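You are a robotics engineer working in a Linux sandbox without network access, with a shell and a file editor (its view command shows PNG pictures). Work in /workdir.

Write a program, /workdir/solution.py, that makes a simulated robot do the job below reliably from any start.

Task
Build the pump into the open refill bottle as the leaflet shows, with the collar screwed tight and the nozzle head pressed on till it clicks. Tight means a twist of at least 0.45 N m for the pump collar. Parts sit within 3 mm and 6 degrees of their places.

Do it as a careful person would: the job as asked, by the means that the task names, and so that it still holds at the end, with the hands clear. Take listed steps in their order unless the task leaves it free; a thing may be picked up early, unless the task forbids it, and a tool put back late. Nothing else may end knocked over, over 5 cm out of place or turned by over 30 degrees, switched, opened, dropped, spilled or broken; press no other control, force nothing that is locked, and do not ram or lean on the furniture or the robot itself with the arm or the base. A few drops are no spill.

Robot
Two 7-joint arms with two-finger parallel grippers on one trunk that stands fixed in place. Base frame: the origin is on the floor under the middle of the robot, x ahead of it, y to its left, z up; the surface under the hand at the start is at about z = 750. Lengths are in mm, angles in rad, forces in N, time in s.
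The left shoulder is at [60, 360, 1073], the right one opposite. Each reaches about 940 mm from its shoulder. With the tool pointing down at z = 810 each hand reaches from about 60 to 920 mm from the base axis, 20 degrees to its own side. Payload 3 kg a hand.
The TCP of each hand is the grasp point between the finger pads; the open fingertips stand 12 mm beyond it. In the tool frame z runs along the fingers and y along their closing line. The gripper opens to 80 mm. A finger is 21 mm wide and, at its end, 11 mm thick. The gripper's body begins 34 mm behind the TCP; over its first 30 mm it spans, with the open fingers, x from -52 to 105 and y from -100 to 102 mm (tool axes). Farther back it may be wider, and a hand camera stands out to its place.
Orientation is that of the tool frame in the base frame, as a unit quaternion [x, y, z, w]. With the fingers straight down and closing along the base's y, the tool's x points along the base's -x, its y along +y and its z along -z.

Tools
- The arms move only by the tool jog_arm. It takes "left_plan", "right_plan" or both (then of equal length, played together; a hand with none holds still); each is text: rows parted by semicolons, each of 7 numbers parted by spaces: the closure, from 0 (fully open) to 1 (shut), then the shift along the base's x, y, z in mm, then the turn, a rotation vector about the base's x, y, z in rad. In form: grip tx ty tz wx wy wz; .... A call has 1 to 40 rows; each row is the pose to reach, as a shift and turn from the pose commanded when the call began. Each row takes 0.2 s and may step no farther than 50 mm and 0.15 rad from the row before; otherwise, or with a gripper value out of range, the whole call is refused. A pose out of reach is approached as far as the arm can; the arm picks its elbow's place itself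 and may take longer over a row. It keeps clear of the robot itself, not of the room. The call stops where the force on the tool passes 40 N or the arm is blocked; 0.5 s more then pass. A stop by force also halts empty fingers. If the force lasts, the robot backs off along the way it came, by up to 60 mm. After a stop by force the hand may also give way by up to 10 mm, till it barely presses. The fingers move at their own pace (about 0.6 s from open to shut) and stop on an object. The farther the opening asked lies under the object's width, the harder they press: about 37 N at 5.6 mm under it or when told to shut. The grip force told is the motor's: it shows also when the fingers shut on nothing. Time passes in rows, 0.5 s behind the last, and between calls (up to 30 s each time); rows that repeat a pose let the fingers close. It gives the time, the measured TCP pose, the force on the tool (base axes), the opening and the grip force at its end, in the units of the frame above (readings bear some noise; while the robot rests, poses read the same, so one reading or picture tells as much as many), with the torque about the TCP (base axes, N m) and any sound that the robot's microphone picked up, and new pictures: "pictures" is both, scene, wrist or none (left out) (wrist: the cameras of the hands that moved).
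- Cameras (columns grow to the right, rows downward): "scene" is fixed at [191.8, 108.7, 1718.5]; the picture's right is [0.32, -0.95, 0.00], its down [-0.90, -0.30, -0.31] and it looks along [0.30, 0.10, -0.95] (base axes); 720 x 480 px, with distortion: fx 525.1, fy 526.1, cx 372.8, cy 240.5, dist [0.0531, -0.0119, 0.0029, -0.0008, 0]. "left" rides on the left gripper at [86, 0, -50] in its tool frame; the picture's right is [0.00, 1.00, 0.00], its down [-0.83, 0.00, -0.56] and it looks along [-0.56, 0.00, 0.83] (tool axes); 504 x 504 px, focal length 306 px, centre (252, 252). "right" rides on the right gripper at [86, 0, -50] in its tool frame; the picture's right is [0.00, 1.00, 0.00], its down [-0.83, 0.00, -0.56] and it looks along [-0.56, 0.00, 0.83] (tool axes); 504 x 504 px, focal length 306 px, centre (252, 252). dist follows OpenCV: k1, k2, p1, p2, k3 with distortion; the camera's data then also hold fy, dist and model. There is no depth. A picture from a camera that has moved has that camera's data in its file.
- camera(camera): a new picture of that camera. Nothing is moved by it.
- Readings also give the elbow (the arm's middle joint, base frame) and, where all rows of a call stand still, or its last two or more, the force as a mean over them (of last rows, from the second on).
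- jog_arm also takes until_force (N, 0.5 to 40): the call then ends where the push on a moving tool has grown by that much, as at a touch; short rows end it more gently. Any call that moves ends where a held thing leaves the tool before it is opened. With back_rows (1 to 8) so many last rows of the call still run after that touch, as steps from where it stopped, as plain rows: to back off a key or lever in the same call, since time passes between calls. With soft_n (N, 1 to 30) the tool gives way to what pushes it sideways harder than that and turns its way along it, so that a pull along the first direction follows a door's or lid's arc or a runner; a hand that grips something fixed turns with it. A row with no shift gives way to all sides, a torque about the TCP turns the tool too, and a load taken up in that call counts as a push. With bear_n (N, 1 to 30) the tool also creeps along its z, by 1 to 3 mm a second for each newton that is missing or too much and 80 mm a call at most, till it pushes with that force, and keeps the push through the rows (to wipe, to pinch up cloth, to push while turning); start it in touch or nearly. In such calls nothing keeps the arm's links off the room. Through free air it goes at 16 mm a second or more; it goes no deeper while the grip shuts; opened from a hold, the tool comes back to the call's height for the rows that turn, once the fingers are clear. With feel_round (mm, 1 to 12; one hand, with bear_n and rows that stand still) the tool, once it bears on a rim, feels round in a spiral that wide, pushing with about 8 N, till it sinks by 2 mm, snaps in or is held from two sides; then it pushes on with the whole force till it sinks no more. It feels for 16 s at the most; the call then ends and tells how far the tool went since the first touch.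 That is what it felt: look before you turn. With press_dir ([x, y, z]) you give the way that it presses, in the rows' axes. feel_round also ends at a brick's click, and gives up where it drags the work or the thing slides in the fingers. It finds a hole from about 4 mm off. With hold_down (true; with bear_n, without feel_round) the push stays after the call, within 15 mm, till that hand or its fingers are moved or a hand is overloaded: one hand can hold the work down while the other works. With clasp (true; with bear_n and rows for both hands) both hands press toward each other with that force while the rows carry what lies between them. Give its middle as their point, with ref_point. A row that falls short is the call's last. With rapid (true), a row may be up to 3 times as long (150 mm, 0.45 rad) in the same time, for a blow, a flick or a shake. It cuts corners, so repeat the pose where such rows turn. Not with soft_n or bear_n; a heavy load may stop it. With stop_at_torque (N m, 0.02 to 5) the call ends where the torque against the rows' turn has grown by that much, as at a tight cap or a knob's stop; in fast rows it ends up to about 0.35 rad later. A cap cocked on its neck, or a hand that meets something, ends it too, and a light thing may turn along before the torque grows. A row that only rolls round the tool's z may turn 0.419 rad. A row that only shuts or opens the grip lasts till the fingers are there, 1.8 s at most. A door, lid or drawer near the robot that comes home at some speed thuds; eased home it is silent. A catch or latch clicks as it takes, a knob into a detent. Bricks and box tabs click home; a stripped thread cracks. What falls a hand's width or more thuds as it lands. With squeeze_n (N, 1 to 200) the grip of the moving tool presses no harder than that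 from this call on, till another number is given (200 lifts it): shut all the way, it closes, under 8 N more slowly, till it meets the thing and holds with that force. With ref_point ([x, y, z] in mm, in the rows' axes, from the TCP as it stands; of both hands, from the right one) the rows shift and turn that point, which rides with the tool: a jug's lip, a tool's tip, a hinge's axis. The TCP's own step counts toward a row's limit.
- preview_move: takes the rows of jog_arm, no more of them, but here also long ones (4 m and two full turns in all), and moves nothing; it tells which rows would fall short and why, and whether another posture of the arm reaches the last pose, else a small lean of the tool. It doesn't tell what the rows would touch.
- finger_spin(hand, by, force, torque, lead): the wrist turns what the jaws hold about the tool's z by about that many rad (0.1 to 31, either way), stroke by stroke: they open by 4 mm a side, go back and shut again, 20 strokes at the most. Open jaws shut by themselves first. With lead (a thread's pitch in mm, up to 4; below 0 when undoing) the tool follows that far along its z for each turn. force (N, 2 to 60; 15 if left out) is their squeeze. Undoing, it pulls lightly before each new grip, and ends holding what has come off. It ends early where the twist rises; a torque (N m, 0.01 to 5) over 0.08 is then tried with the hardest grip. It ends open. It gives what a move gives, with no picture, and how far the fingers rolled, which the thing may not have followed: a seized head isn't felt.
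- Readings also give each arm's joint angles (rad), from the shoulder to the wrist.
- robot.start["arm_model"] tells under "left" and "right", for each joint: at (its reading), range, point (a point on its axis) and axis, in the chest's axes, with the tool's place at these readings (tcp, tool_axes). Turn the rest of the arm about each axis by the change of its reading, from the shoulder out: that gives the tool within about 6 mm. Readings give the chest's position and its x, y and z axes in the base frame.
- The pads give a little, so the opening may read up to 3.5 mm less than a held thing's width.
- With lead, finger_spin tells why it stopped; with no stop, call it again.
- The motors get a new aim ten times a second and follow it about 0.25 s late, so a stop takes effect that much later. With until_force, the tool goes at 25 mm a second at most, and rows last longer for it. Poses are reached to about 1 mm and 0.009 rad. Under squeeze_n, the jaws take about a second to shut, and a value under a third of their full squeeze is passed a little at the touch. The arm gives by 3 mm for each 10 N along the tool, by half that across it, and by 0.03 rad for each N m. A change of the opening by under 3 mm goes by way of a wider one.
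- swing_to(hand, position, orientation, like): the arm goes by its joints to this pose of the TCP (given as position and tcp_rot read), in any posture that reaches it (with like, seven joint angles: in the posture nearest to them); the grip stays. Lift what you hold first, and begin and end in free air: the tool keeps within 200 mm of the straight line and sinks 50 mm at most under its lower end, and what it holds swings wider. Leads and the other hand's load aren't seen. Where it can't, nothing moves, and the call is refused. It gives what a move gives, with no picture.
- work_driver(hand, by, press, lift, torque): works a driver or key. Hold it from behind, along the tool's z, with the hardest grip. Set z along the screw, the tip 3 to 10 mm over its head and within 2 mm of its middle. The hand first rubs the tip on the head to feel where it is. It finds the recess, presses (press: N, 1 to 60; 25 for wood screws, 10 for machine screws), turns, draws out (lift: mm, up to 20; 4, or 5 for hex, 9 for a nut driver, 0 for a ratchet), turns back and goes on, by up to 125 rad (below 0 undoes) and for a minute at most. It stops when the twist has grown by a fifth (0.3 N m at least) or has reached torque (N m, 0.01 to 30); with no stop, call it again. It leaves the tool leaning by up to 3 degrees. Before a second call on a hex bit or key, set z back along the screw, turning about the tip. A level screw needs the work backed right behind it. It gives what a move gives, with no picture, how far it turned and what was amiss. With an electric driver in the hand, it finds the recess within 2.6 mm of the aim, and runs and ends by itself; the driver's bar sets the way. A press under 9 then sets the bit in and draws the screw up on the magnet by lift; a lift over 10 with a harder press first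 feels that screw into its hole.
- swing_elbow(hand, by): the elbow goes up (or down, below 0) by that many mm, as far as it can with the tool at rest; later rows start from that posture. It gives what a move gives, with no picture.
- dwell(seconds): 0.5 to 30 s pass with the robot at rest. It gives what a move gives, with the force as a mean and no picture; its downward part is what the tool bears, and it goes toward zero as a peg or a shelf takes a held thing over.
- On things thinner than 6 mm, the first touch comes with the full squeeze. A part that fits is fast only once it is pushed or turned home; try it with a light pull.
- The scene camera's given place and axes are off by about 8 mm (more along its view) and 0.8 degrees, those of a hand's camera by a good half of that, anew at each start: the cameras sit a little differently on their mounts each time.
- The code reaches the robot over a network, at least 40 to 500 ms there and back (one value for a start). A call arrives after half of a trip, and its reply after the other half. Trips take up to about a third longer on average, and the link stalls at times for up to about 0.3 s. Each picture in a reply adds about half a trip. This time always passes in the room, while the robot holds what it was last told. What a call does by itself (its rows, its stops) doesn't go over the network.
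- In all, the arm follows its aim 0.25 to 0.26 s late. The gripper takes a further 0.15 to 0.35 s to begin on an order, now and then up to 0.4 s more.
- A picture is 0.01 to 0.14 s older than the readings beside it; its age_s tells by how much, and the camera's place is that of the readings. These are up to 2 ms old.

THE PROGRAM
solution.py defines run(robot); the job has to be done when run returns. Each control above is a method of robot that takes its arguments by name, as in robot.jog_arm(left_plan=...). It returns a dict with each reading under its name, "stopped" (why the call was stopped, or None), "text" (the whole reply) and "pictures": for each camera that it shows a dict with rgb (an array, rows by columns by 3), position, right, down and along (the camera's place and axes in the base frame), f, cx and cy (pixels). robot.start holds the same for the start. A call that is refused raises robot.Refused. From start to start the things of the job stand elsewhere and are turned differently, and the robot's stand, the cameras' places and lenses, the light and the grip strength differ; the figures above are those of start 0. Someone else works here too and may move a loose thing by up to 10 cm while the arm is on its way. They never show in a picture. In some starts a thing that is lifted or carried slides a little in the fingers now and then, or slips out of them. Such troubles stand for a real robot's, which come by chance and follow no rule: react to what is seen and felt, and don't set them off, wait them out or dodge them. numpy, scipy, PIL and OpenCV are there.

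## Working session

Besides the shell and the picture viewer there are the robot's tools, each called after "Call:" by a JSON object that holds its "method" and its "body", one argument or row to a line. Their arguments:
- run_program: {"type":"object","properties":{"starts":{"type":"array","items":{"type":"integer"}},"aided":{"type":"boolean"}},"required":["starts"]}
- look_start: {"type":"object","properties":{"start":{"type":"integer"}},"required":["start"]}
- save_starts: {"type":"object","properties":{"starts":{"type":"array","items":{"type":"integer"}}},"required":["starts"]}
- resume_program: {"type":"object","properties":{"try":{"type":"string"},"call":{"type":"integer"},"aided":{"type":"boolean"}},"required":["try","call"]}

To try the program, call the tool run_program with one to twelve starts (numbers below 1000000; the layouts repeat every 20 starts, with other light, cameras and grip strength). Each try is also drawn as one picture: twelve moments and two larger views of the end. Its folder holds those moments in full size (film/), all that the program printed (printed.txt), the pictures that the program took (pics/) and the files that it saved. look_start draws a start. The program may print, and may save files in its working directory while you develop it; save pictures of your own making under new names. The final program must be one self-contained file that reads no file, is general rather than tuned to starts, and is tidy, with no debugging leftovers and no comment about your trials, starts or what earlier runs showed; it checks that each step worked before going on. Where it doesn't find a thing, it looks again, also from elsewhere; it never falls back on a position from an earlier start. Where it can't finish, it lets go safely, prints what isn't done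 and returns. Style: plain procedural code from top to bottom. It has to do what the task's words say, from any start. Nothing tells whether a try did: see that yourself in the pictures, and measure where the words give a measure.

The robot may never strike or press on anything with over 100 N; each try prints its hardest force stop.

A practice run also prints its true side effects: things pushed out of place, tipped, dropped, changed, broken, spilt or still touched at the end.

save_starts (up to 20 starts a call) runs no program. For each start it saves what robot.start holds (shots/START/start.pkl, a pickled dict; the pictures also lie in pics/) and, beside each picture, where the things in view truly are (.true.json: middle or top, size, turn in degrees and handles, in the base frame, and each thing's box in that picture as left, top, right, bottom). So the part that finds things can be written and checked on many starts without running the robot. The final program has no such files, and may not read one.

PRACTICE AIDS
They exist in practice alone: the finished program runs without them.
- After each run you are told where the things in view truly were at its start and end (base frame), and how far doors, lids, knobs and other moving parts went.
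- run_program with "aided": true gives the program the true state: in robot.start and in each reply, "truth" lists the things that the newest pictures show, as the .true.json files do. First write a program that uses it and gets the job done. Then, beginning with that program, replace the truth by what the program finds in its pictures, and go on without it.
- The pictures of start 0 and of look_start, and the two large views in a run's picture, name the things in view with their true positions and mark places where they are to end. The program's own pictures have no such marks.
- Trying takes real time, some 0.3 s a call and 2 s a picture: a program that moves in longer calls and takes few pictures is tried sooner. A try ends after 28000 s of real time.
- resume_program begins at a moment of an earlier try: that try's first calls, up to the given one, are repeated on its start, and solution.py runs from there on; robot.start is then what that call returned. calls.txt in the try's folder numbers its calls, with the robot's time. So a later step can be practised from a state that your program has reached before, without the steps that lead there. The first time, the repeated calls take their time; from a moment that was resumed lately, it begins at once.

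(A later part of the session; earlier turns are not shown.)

View /workdir/pics/scenes0.png

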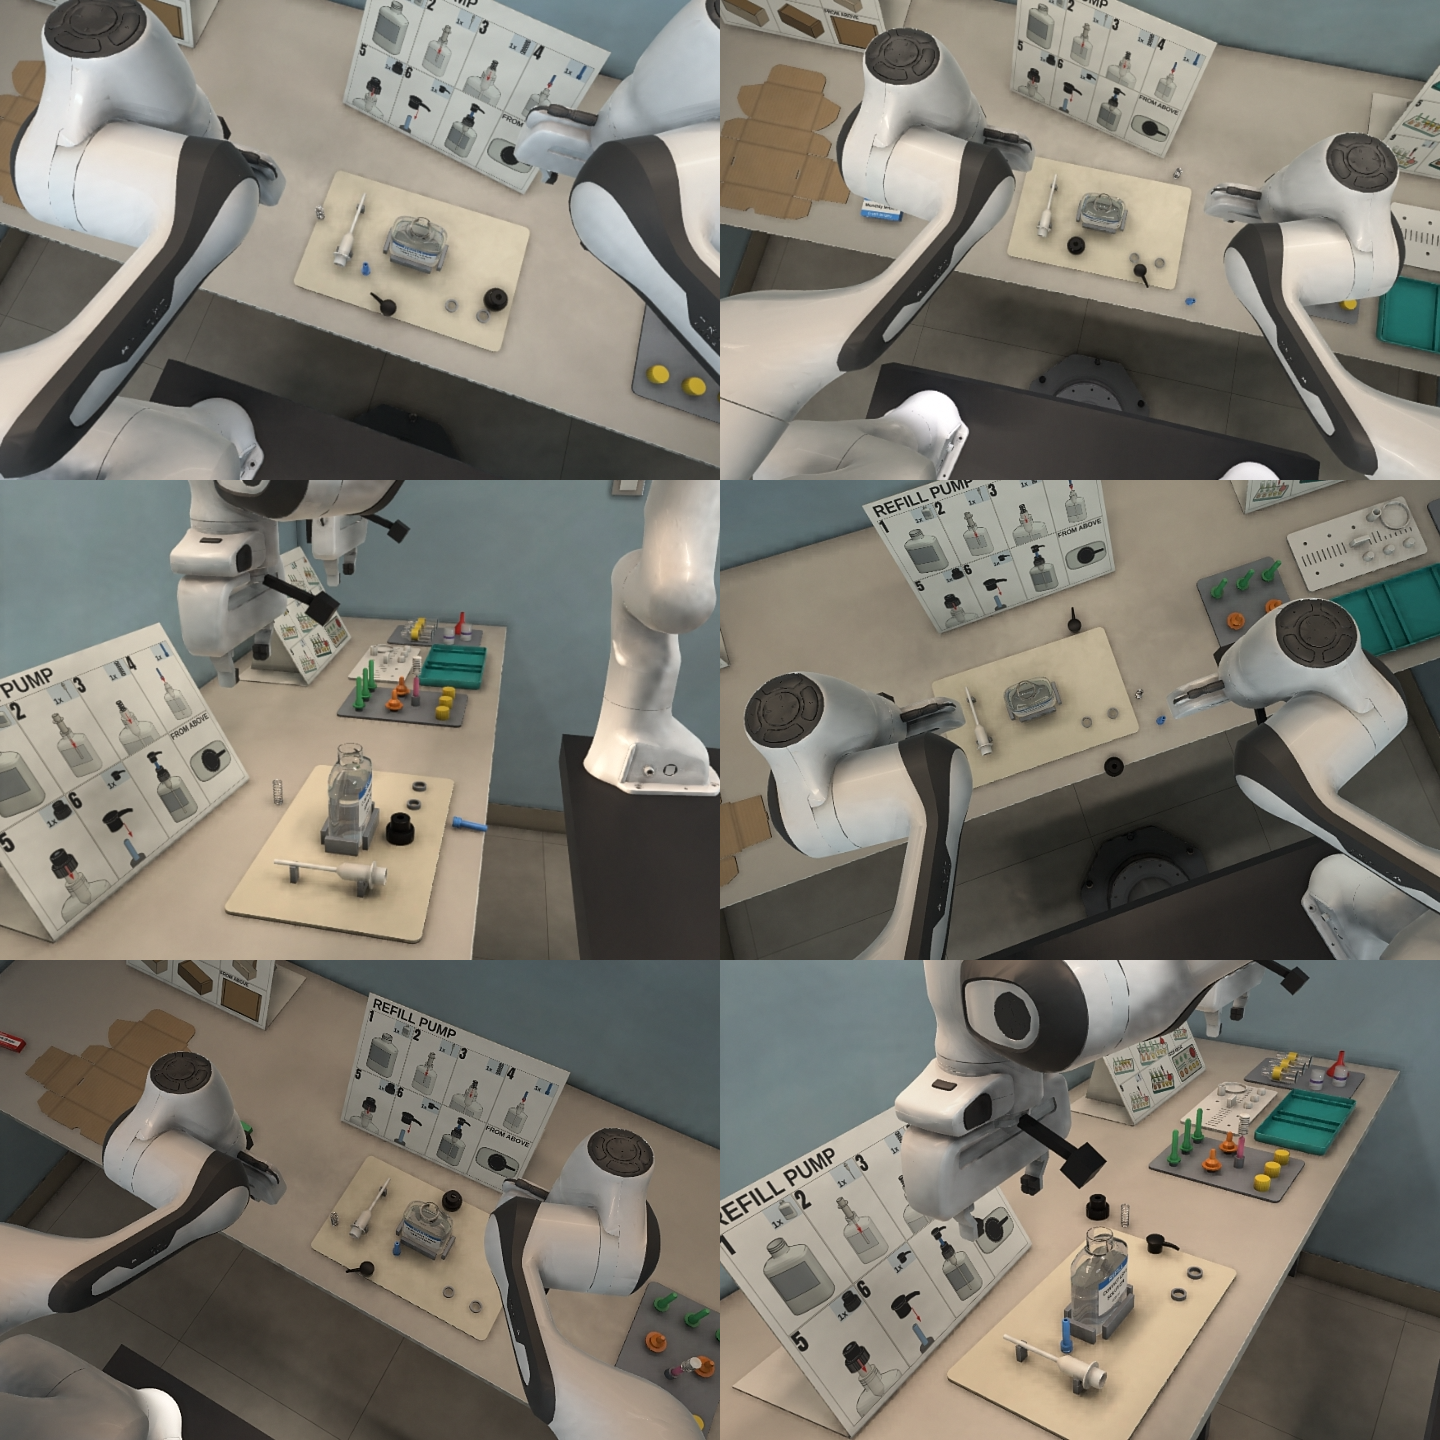

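View /workdir/pics/scenes6.png

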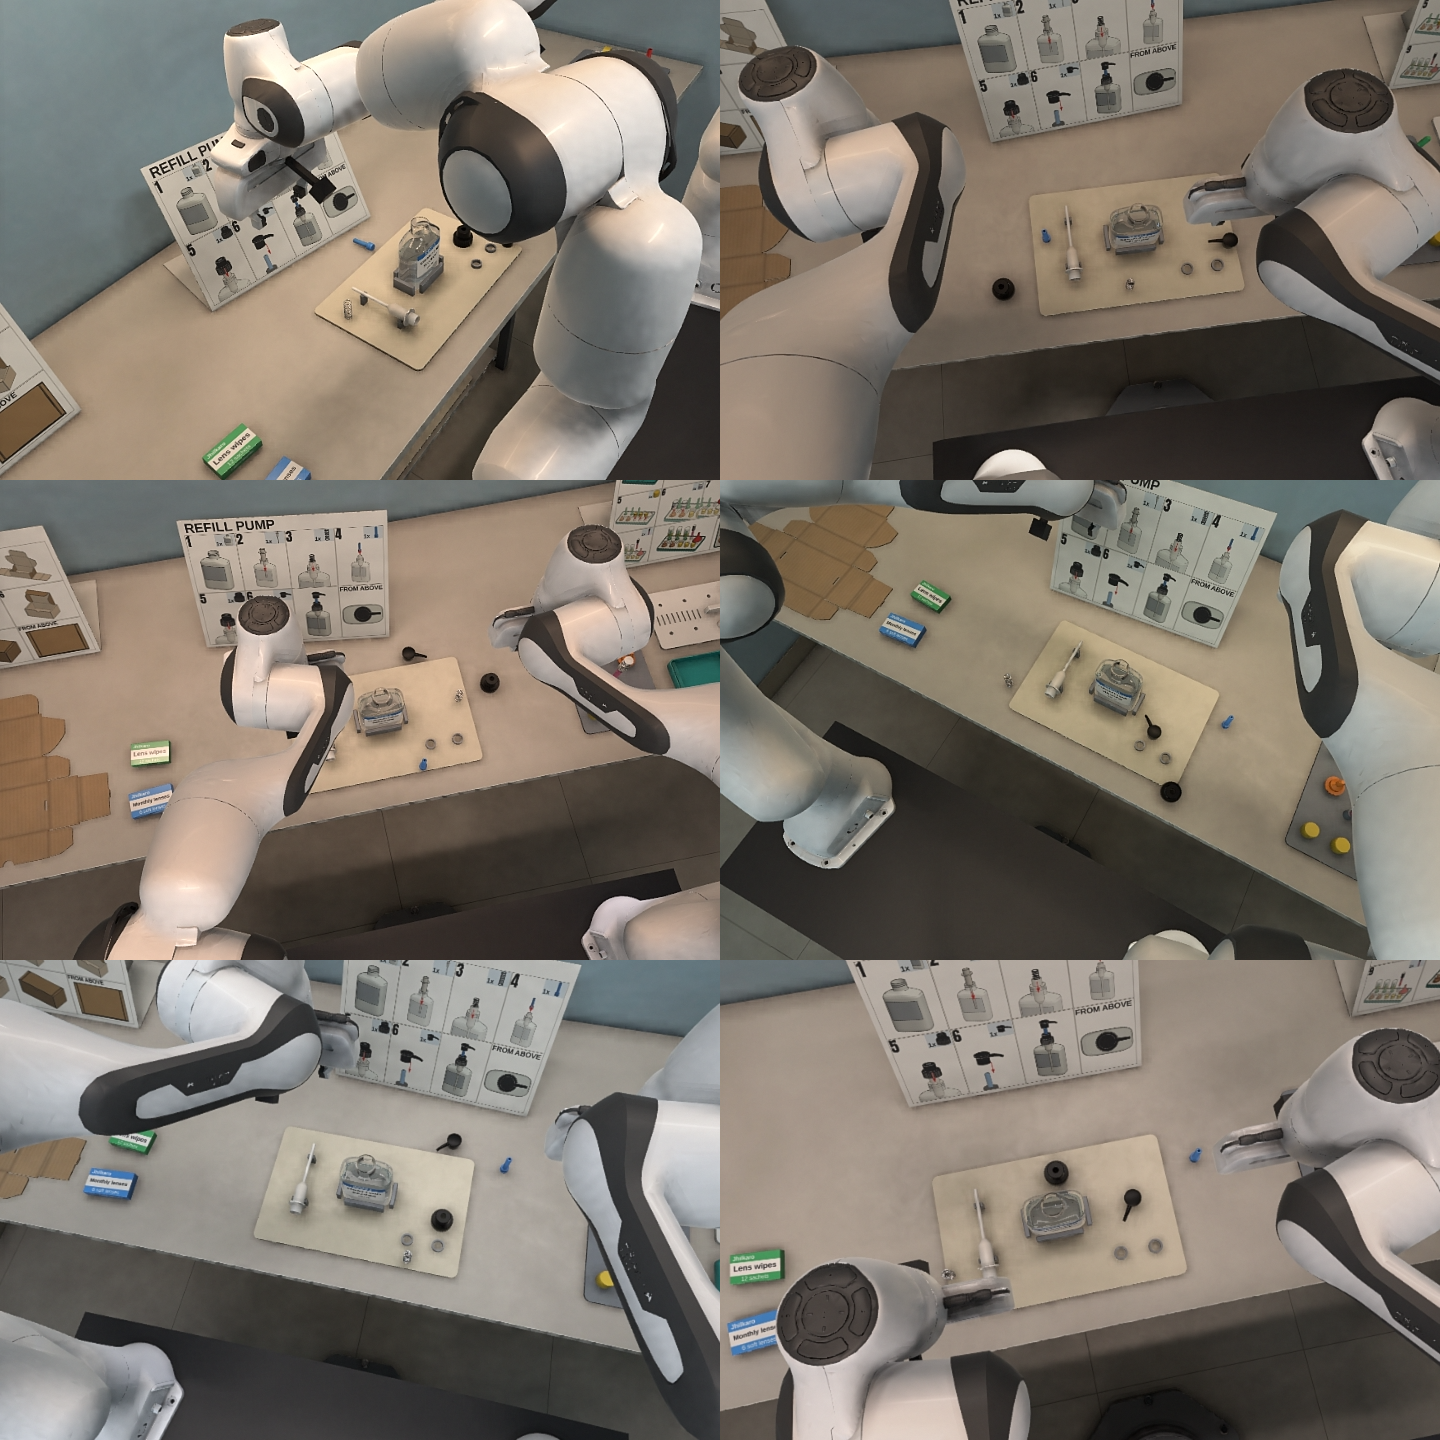

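View /workdir/pics/scenes12.png

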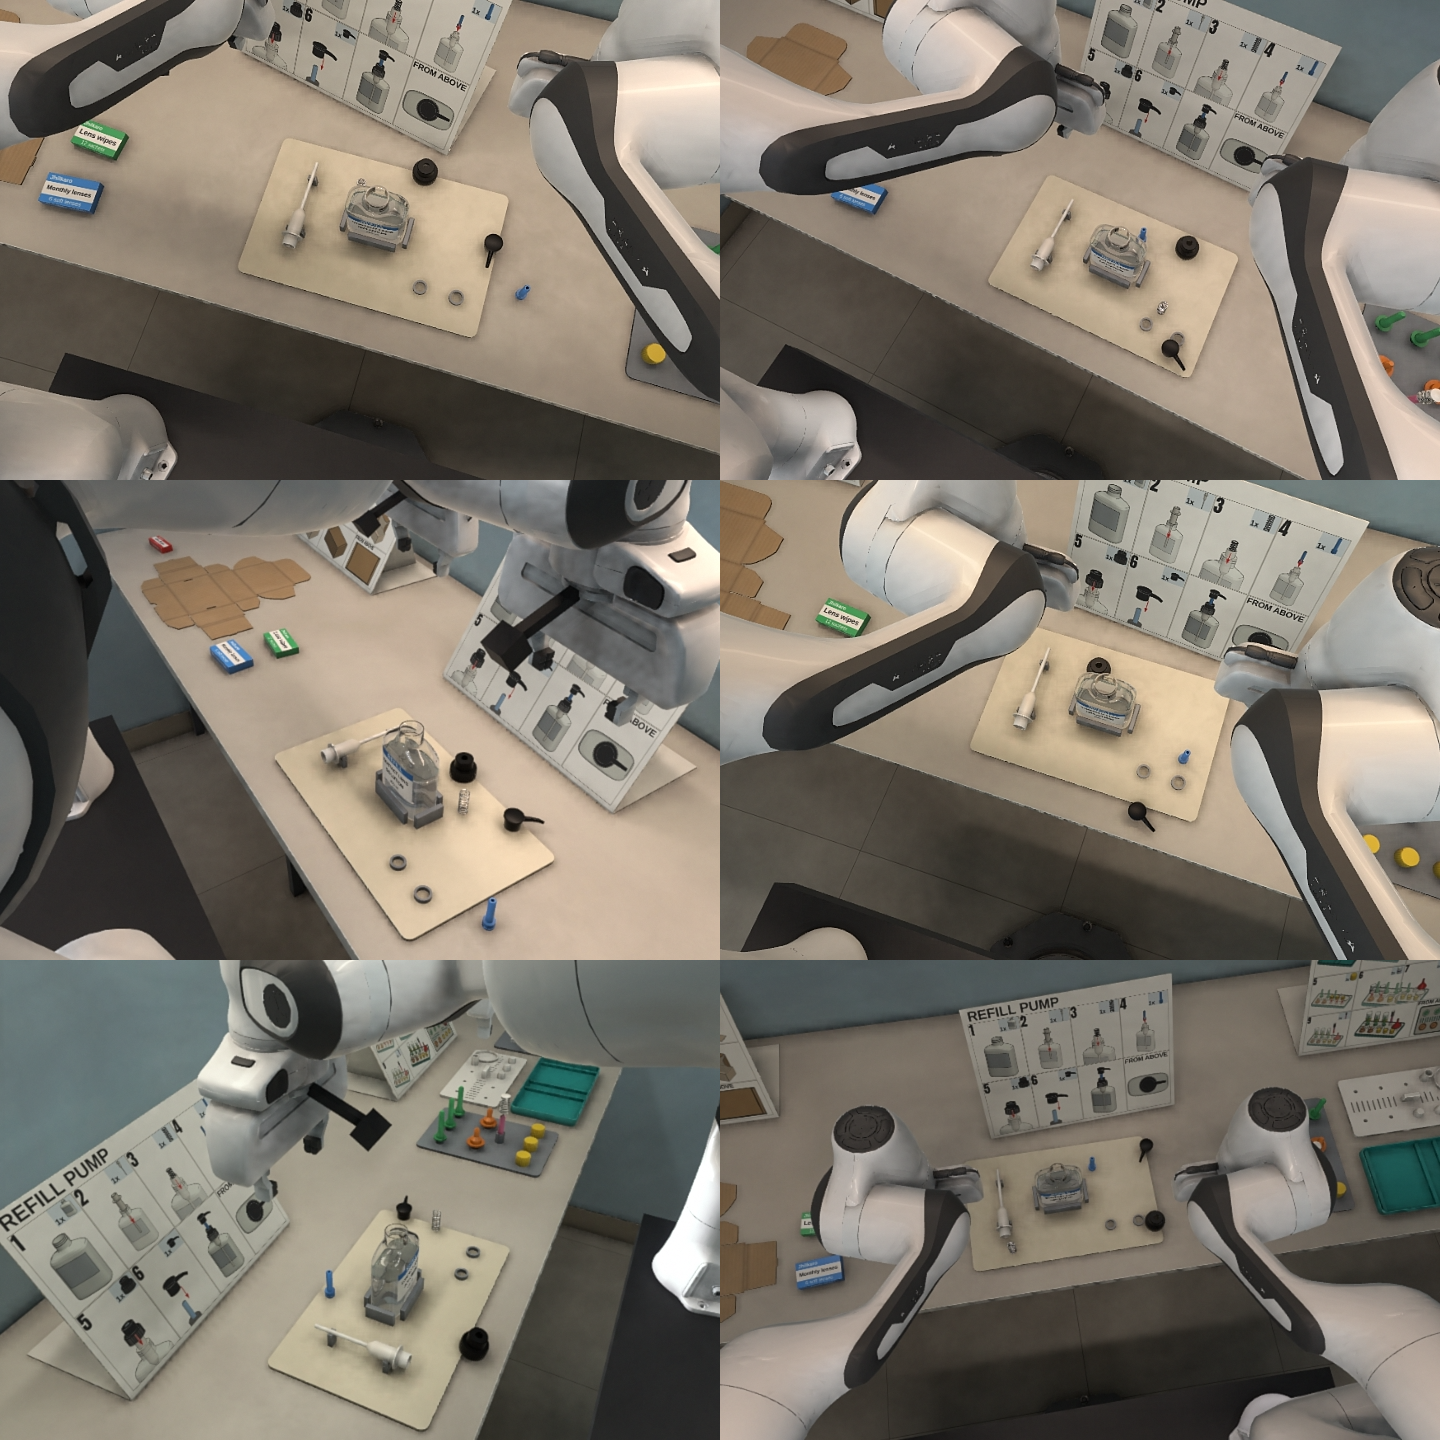

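Call:
{"method": "look_start", "body": {
  "start": 2
}}

```text
time_s: 0.0
left_position: [577.7, 118.3, 1063.2]
left_tcp_rot: [0.0, 1.0, 0.0, 0.0]
left_contact_force: [0.5, 0.4, -0.4]
left_moment: [0.01, -0.01, 0.01]
left_grip_width: 80.2
left_grasp_force: 0.1
left_joint angles: [0.354, 0.079, 0.084, 1.993, -0.007, 1.072, 0.442]
left_elbow: [159.6, 317.5, 1380.3]
right_position: [562.3, -243.0, 1099.3]
right_tcp_rot: [0.0, 1.0, 0.0, 0.0]
right_contact_force: [0.4, 0.7, 0.4]
right_moment: [0.0, 0.0, 0.02]
right_grip_width: 79.8
right_grasp_force: 0.0
right_joint angles: [0.136, -0.117, 0.091, 2.129, 0.012, 1.127, 0.22]
right_elbow: [100.9, -347.3, 1392.3]
chest position: [0.1, -0.1, 1073.1]
chest axes: [[1.0, 0.0, 0.0], [0.0, 1.0, 0.0], [0.0, 0.0, 1.0]]
pictures: runs/002_start2/pics/000_scene.png, runs/002_start2/pics/000_right.png, runs/002_start2/pics/000_left.png
```

View /workdir/runs/002_start2/pics/000_scene.png

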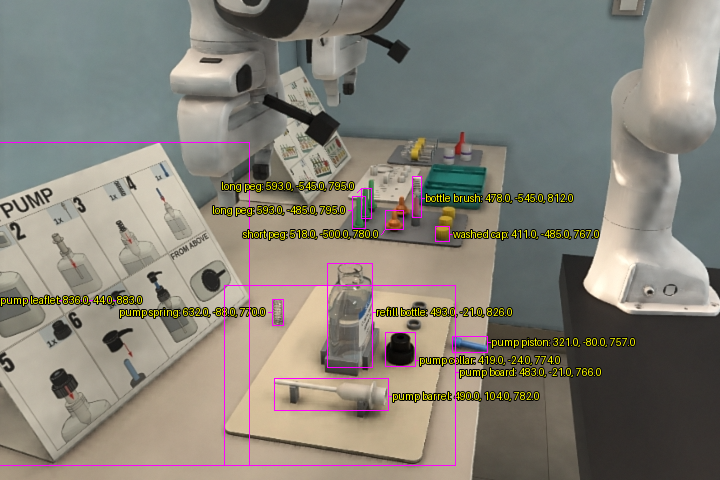

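```bash
cd /workdir; python3 -c "
from PIL import Image
import pickle
a=Image.fromarray(pickle.load(open('shots/2/start.pkl','rb'))['pictures']['scene']['rgb']).crop((220,240,500,470)).resize((1400,1150),Image.LANCZOS); a.save('pics/z.png')
"
```

```text
(no output)
```

View /workdir/pics/z.png

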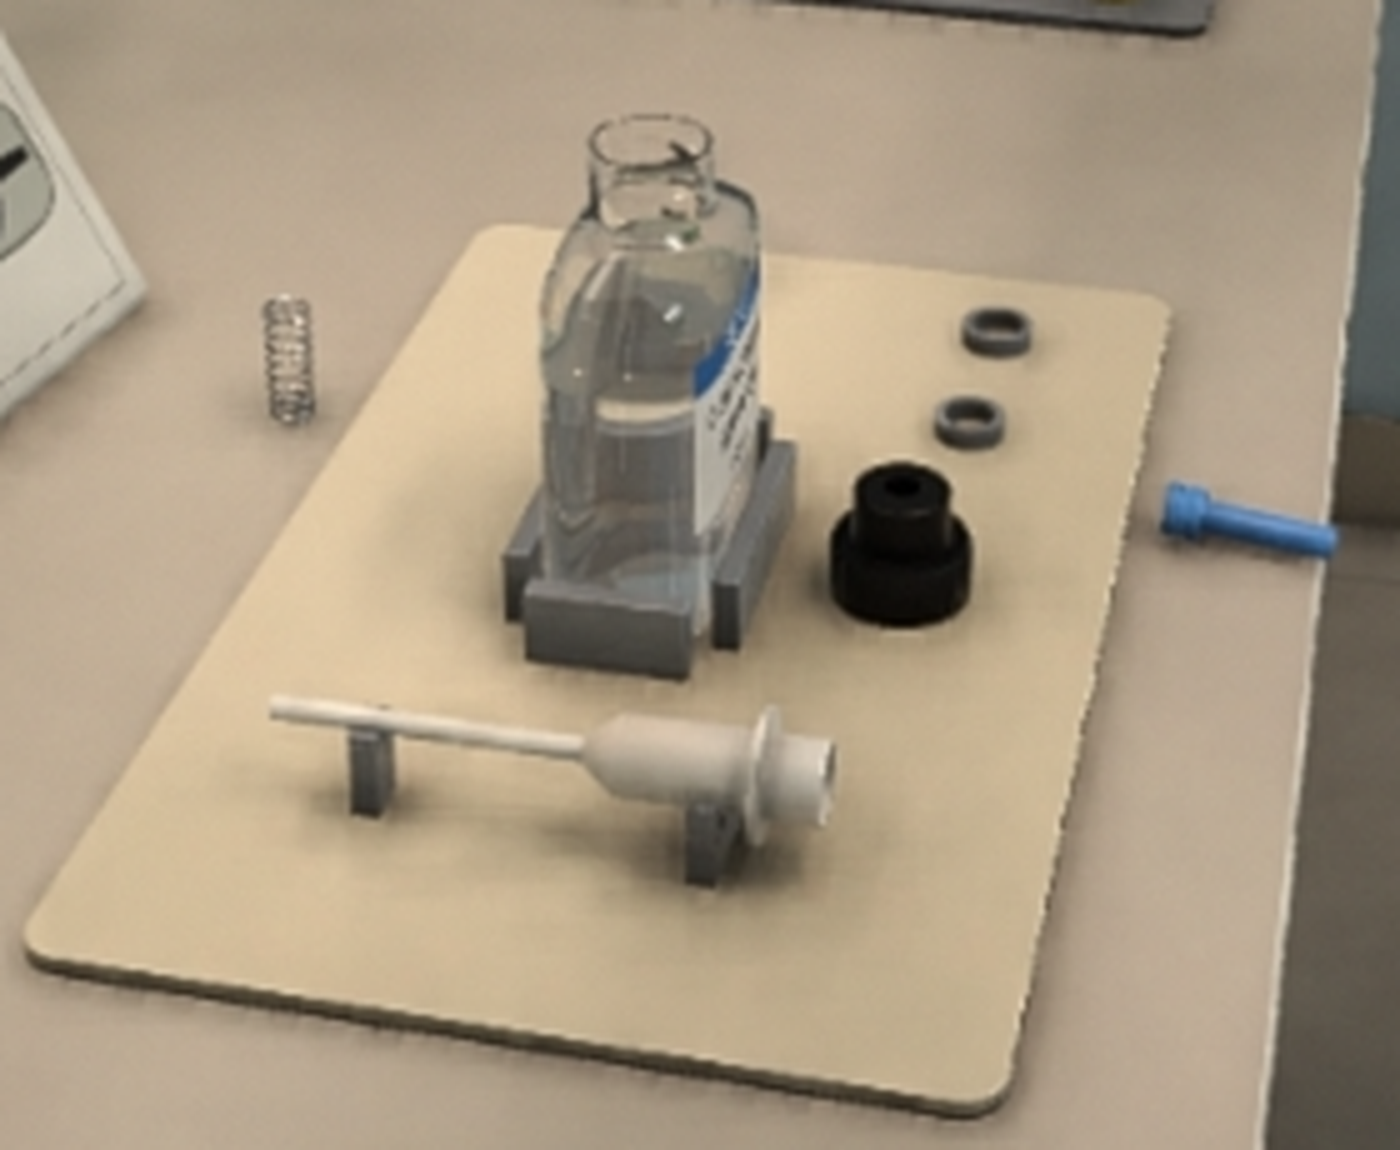

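```bash
cd /workdir; cat > solution.py <<'E'
import numpy as np, pickle, os
from scipy.spatial.transform import Rotation as Rot
DOWN=Rot.from_quat([0,1,0,0])
def run(robot):
    print(os.getcwd(), [a for a in dir(robot) if not a.startswith('_')])
    S={'r':robot.start}
    def pose(h): return np.array(S['r'][h+'_position']),Rot.from_quat(S['r'][h+'_tcp_rot'])
    def goto(h,p,R,g=0,pic='wrist'):
        p0,R0=pose(h); d=np.array(p)-p0; w=(R*R0.inv()).as_rotvec()
        n=int(max(1,np.ceil(np.linalg.norm(d)/40),np.ceil(np.linalg.norm(w)/0.13)))
        rows=[' '.join('%.4f'%v for v in [g,*(d*k/n),*(w*k/n)]) for k in list(range(1,n+1))+[n]]
        r=robot.jog_arm(**{h+'_plan':';'.join(rows)},pictures=pic); S['r']=r
        print(np.round(p),r['stopped'],r[h+'_position'],r[h+'_joint angles'])
        return r
    def look(h,target,dist,pitch,yaw):
        R=Rot.from_euler('z',yaw,degrees=True)*Rot.from_euler('y',-pitch,degrees=True)*DOWN
        along=R.apply([-0.5612,0,0.8277])
        p=np.array(target)-along*dist-R.apply([86,0,-50])
        return goto(h,p,R)
    T={t['name']:t for t in robot.start['truth']}
    print(robot.start['truth'])
    goto('left',[450,400,1100],DOWN,pic='none')
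    L=np.array([897,44,883.])
    r=look('right',L+[0,0,10],330,25,0)
    print(r['text']); print(r.keys())
    for dy in (130,40,-50,-140):
        look('right',L+[20,dy,60],190,25,0)
    for dy in (140,50,-40,-140):
        look('right',L+[-40,dy,-40],190,15,0)
    goto('right',[540,29,1050],DOWN,pic='none')
    look('right',[543,29,896],200,0,0)
    look('right',[543,29,896],140,0,0)
    look('right',[540,154,782],300,0,0)
    look('right',[540,154,782],190,-10,0)
    goto('right',[540,29,1000],DOWN,pic='none')
    look('right',[498,-80,776],300,0,0)
    look('right',[498,-80,776],150,0,0)
    look('right',[626,-77,776],150,0,0)
    look('right',[431,-132,767],150,0,0)
E
```

```text
(no output)
```

Call:
{"method": "run_program", "body": {
  "starts": [13],
  "aided": true
}}

```text
start 13: the program ran to its end; ended at 43 s after 20 calls; force stops 1, the hardest at 41 N; side effects: none; picture: runs/003_start13/film.png
truly, at the start (base frame, mm): pump barrel middle [540.0, 154.0, 782.0], turned -90.0 degrees; pump spring middle [498.0, -80.0, 776.0], turned 126.0 degrees; pump piston middle [607.0, 6.0, 782.0], turned 34.0 degrees; pump collar middle [626.0, -77.0, 774.0], turned -171.0 degrees; nozzle head middle [431.0, -132.0, 767.0], turned -122.0 degrees; refill bottle middle [543.0, 29.0, 826.0], turned -90.0 degrees; pump board middle [533.0, 29.0, 766.0], turned -90.0 degrees; bottle brush middle [528.0, -495.0, 812.0], turned -90.0 degrees; long peg middle [643.0, -435.0, 795.0], turned -90.0 degrees; pump leaflet middle [897.0, 44.0, 883.0], turned -93.0 degrees; short peg middle [568.0, -450.0, 780.0], turned -90.0 degrees; washed cap middle [461.0, -435.0, 767.0], turned -90.0 degrees
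truly, at the end (base frame, mm): pump barrel middle [542.0, 154.0, 782.0], turned -90.0 degrees; pump spring middle [500.0, -80.0, 776.0], turned 126.0 degrees; pump piston middle [609.0, 6.0, 782.0], turned 34.0 degrees; pump collar middle [628.0, -77.0, 774.0], turned -171.0 degrees; nozzle head middle [433.0, -131.0, 767.0], turned -123.0 degrees; refill bottle middle [550.0, 31.0, 829.0], turned -90.0 degrees; pump board middle [535.0, 29.0, 766.0], turned -90.0 degrees; short peg middle [568.0, -450.0, 780.0], turned -90.0 degrees; lens box middle [458.0, 535.0, 759.0], turned -86.0 degrees; long peg middle [643.0, -435.0, 795.0], turned -90.0 degrees; bottle brush middle [528.0, -495.0, 812.0], turned -90.0 degrees; wipes box middle [563.0, 530.0, 758.0], turned -95.0 degrees; peg board middle [553.0, -495.0, 764.0], turned -90.0 degrees; long peg middle [643.0, -495.0, 795.0], turned -90.0 degrees; washed cap middle [461.0, -555.0, 767.0], turned -90.0 degrees; brown mailer right inner wall middle [496.0, 654.0, 751.0], turned to -0.0 degrees (shut 90.0, open 0.0)
truly, parts that move: brown mailer right inner wall turns from 90 (shut) to 0 (open) degrees: -0 at the start, -0 to -0 on the way, -0 at the end
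-245.6, 1302.8]
right joints allow a turn about the tool's z of: [1.745, -4.712]
chest position: [0.0, 0.1, 1073.0]
chest axes: [[1.0, 0.0001, -0.0001], [-0.0001, 1.0, 0.0], [0.0001, 0.0, 1.0]]
dict_keys(['stopped', 'text', 'time_s', 'left_position', 'left_tcp_rot', 'left_contact_force', 'left_moment', 'left_grip_width', 'left_grasp_force', 'left_joint angles', 'left_elbow', 'right_position', 'right_tcp_rot', 'right_contact_force', 'right_moment', 'right_grip_width', 'right_grasp_force', 'right_joint angles', 'right_elbow', "right joints allow a turn about the tool's z of", 'chest position', 'chest axes', 'truth', 'pictures'])
[ 853.  174. 1031.] None [782.8, 110.6, 1042.3] [0.588, 1.119, 0.131, 0.503, -0.403, 1.182, 0.717]
[ 853.   84. 1031.] None [784.7, 107.8, 1041.2] [0.588, 1.134, 0.122, 0.476, -0.394, 1.192, 0.709]
[ 853.   -6. 1031.] None [853.7, -8.0, 1030.3] [0.403, 1.075, 0.127, 0.62, -0.332, 1.07, 0.541]
[ 853.  -96. 1031.] None [854.1, -95.7, 1033.9] [0.29, 0.801, 0.084, 1.1, -0.262, 0.845, 0.475]
[809. 184. 941.] None [831.9, 25.8, 992.2] [0.48, 1.213, 0.065, 0.436, -0.251, 1.18, 0.557]
[809.  94. 941.] None [829.8, 28.5, 989.9] [0.48, 1.197, 0.072, 0.468, -0.25, 1.166, 0.557]
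[809.   4. 941.] None [809.0, 4.1, 941.0] [0.354, 1.014, 0.234, 0.908, -0.372, 1.021, 0.621]
[809. -96. 941.] None [810.2, -95.2, 939.8] [0.187, 0.819, 0.239, 1.269, -0.347, 0.845, 0.534]
[ 540   29 1050] None [539.7, 28.8, 1052.2] [0.297, 0.244, 0.417, 1.824, -0.108, 1.098, 0.747]
[ 517.   29. 1012.] None [515.9, 28.3, 1011.9] [0.307, 0.23, 0.421, 1.95, -0.108, 0.988, 0.784]
[550.  29. 962.] None [551.5, 29.2, 961.0] [0.319, 0.377, 0.382, 1.883, -0.182, 0.915, 0.787]
[458. 154. 980.] None [457.9, 154.8, 979.9] [0.494, 0.438, 0.475, 1.763, -0.232, 0.995, 1.059]
[538. 154. 891.] None [537.4, 152.4, 889.8] [0.471, 0.787, 0.428, 1.424, -0.195, 1.11, 0.895]
[ 540   29 1000] None [539.6, 29.5, 1000.9] [0.281, 0.304, 0.435, 1.883, -0.147, 0.99, 0.78]
[416. -80. 974.] None [417.0, -77.7, 976.8] [0.232, -0.155, 0.44, 2.499, 0.089, 0.782, 0.604]
[500. -80. 850.] None [499.4, -81.1, 847.7] [0.202, 0.325, 0.344, 2.323, -0.22, 0.525, 0.719]
[628. -77. 850.] stopped in row 3 (right hand): the force on the tool passed its limit at 41 N (the readings are from after the stop); the commanded pose is now the measured one [522.7, -81.5, 846.9] [0.18, 0.368, 0.344, 2.262, -0.227, 0.531, 0.63]
[ 433. -132.  841.] None [432.1, -131.0, 841.0] [0.166, 0.162, 0.361, 2.599, -0.169, 0.405, 0.686]
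```

```bash
cd /workdir; ls runs/003_start13 runs/003_start13/pics; head -c 3500 runs/003_start13/printed.txt | cut -c1-600; cat runs/003_start13/calls.txt | cut -c1-200
cat > mont.py <<'E'
import sys
from PIL import Image
def mont(files,out,cols=3,rot=True,scale=1):
    ims=[Image.open(f).convert('RGB') for f in files]
    if rot: ims=[m.rotate(180) if m.size==(504,504) else m for m in ims]
    if scale!=1: ims=[m.resize((int(m.width*scale),int(m.height*scale)),Image.LANCZOS) for m in ims]
    w=max(m.width for m in ims);h=max(m.height for m in ims)
    W=Image.new('RGB',(w*cols,h*((len(ims)+cols-1)//cols)))
    for i,m in enumerate(ims): W.paste(m,((i%cols)*w,(i//cols)*h))
    W.save(out)
if __name__=='__main__':
    mont(sys.argv[3:],'pics/m.png',int(sys.argv[1]),True,float(sys.argv[2]))
E
python3 mont.py 3 1 $(ls runs/003_start13/pics/*right.png | head -10 | tail -9)
```

```text
runs/003_start13:
calls.txt
film
film.png
pics
printed.txt
solution.py

runs/003_start13/pics:
000_left.json
000_left.png
000_right.json
000_right.png
000_scene.json
000_scene.png
002_right.json
002_right.png
004_right.json
004_right.png
005_right.json
005_right.png
006_right.json
006_right.png
008_right.json
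008_right.png
009_right.json
009_right.png
010_right.json
010_right.png
012_right.json
012_right.png
013_right.json
013_right.png
016_right.json
016_right.png
017_right.json
017_right.png
018_right.json
018_right.png
020_right.json
020_right.png
022_right.json
022_right.png
024_right.json
024_right.png
025_right.json
025_right.png
026_right.json
026_right.png
/workdir/runs/003_start13 ['Refused', 'start']
[{'name': 'pump barrel', 'centre': [540.0, 154.0, 782.0], 'size': [35.0, 35.0, 150.0], 'yaw': -90.0, 'tilt': 90, 'foot_top_z': [764.0, 800.0]}, {'name': 'pump spring', 'centre': [498.0, -80.0, 776.0], 'size': [15.0, 14.0, 40.0], 'yaw': 126.0, 'tilt': 0, 'foot_top_z': [756.0, 796.0]}, {'name': 'pump piston', 'centre': [607.0, 6.0, 782.0], 'size': [17.0, 17.0, 52.0], 'yaw': 34.0, 'tilt': 0, 'foot_top_z': [756.0, 808.0]}, {'name': 'pump collar', 'centre': [626.0, -77.0, 774.0], 'size': [42.0, 42.0, 36.0], 'yaw': -171.0, 'tilt': 0, 'foot_top_z': [756.0, 791.0]}, {'name': 'nozzle head', 'centre': [
[ 450  400 1100] None [450.9, 398.7, 1100.8] [0.065, -0.506, -0.147, 2.492, -0.077, 1.15, -0.031]
[ 713.   44. 1053.] None [712.2, 45.7, 1053.4] [0.466, 0.534, 0.159, 1.478, -0.443, 0.808, 0.843]
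time_s: 5.3
left_position: [451.1, 398.6, 1100.8]
left_tcp_rot: [0.0, 1.0, 0.0, 0.0]
left_contact_force: [0.2, -0.3, -0.2]
left_moment: [0.0, 0.02, -0.01]
left_grip_width: 80.1
left_grasp_force: 0.1
left_joint angles: [0.065, -0.506, -0.147, 2.492, -0.077, 1.152, -0.031]
left_elbow: [-20.7, 378.8, 1391.1]
right_position: [712.2, 45.7, 1053.4]
right_tcp_rot: [-0.001, 0.976, 0.001, 0.217]
right_contact_force: [0.7, -0.5, -1.0]
right_moment: [-0.01, 0.0, -0.01]
right_grip_width: 80.0
right_grasp_force: 0.1
right_joint angles: [0.466, 0.534, 0.159, 1.478, -0.443, 0.808, 0.843]
right_elbow: [259.5, -245.6, 1302.8]
right joints allow a turn about the tool's z of: [1.745, -4.712]
chest position: [0.0, 0.1, 1073.0]
chest axes: [[1.0, 0.0001, -0.0001], [-0.0001, 1.0, 0.0], [0.0001, 0.0, 1.0]]
dict_keys(['stopped', 'text', 'time_s', 'left_position', 'left_tcp_rot', 'left_contact_force', 'left_moment', 'left_grip_width', 'left_grasp_force', 'left_joint angles', 'left_elbow', 'right_position', 'right_tcp_rot', 'right_contact_force', 'right_moment', 'right_grip_width', 'right_grasp_force', 'right_joint angles', 'right_elbow', "right joints allow a turn about the tool's z of", 'chest position', 'chest axes', 'truth', 'pictures'])
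[ 853.  174. 1031.] None [782.8, 110.6, 1042.3] [0.588, 1.119, 0.131, 0.503, -0.403, 1.182, 0.717]
[ 853.   84. 1031.] None [784.7, 107.8, 1041.2] [0.588, 1.134, 0.122, 0.476, -0.394, 1.192, 0.709]
[ 853.   -6. 1031.] None [853.7, -8.0, 1030.3] [0.403, 1.075, 0.127, 0.62, -0.332, 1.07, 0.541]
[ 853.  -96. 1031.] None [
1 2.4 s jog_arm
2 5.3 s jog_arm
3 7.5 s jog_arm
4 9.2 s jog_arm
5 11.4 s jog_arm
6 13.3 s jog_arm
7 15.5 s jog_arm
8 17.5 s jog_arm
9 19.3 s jog_arm
10 21.3 s jog_arm
11 24.2 s jog_arm
12 25.8 s jog_arm
13 27.5 s jog_arm
14 29.6 s jog_arm
15 31.7 s jog_arm
16 34.1 s jog_arm
17 36.2 s jog_arm
18 38.4 s jog_arm
19 40.4 s jog_arm
20 42.4 s jog_arm
```

View /workdir/pics/m.png

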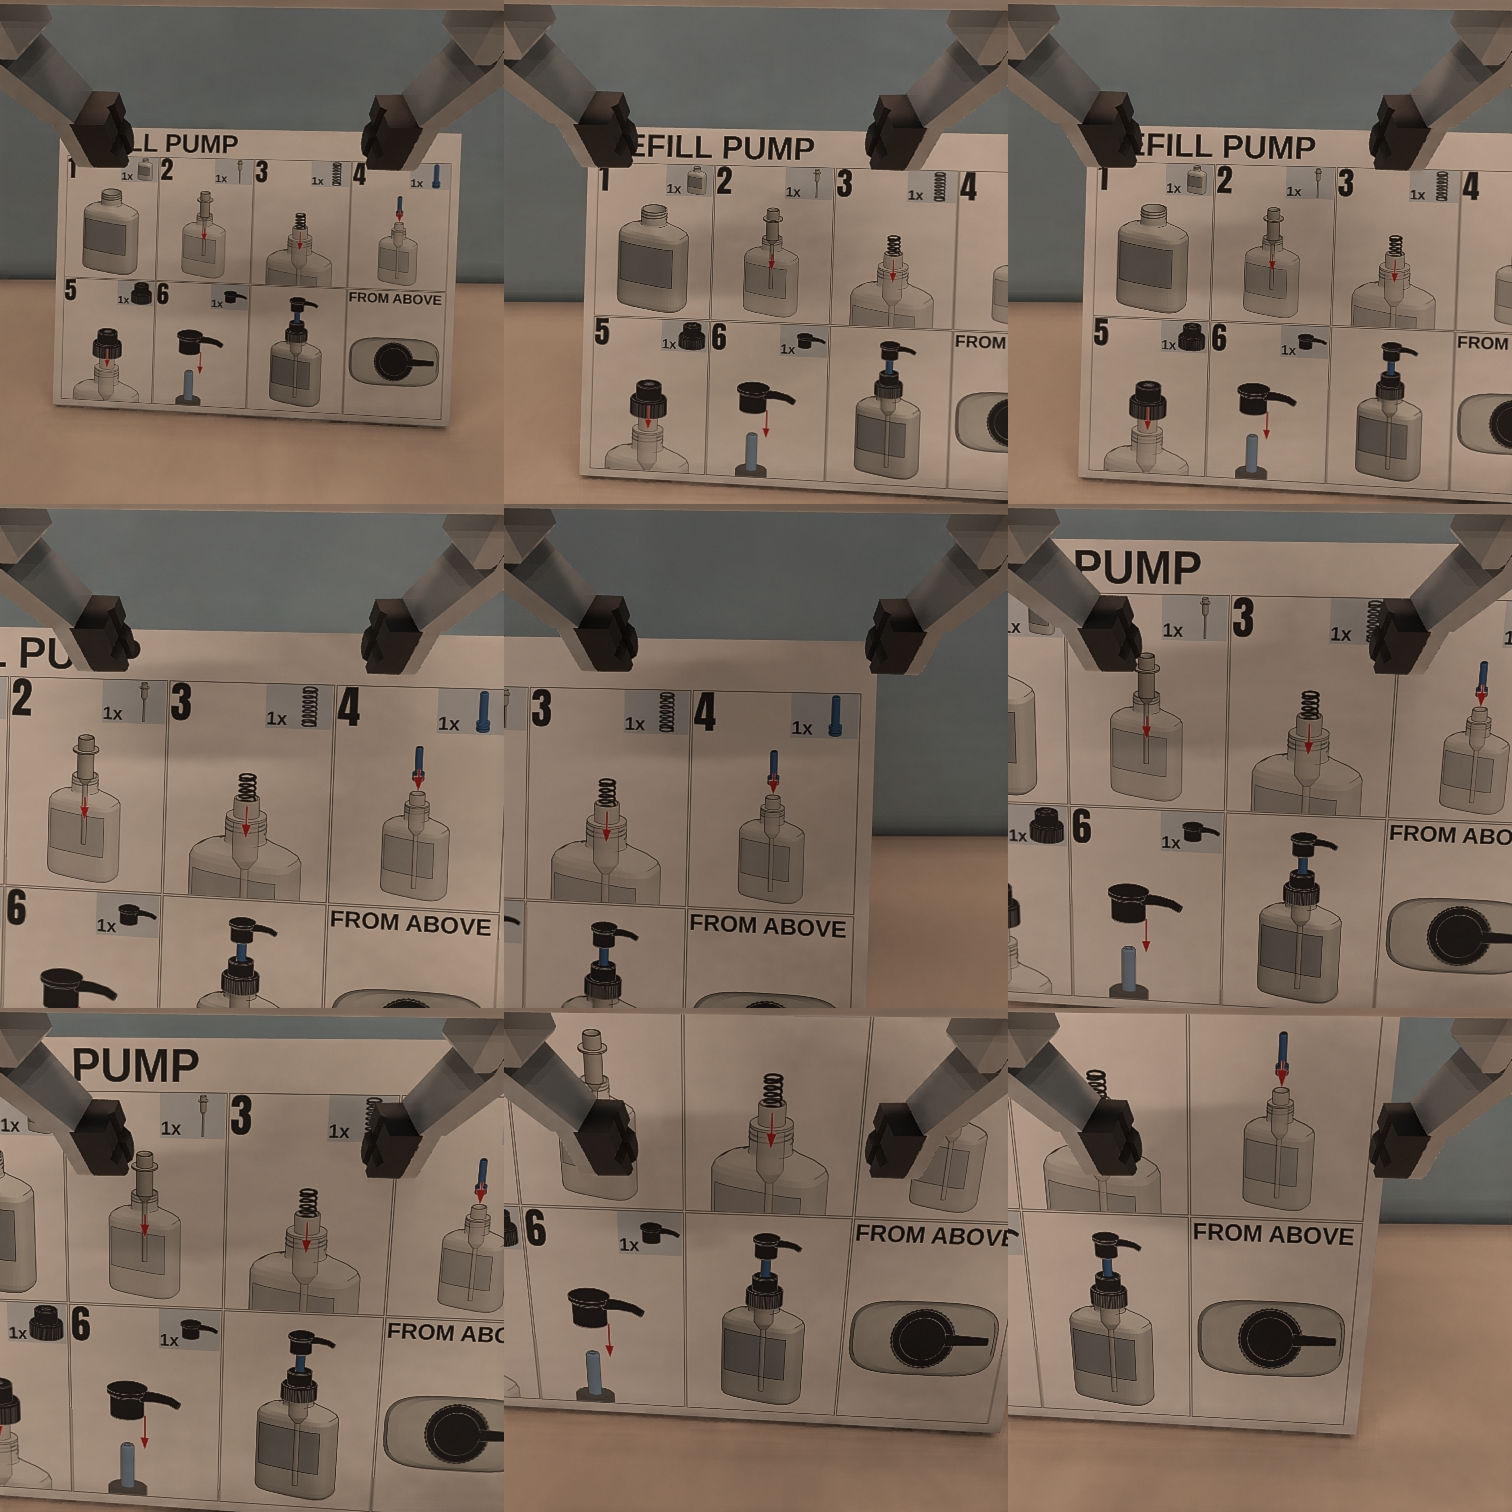

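```bash
cd /workdir; python3 mont.py 3 1 $(ls runs/003_start13/pics/*right.png | tail -8)
```

```text
(no output)
```

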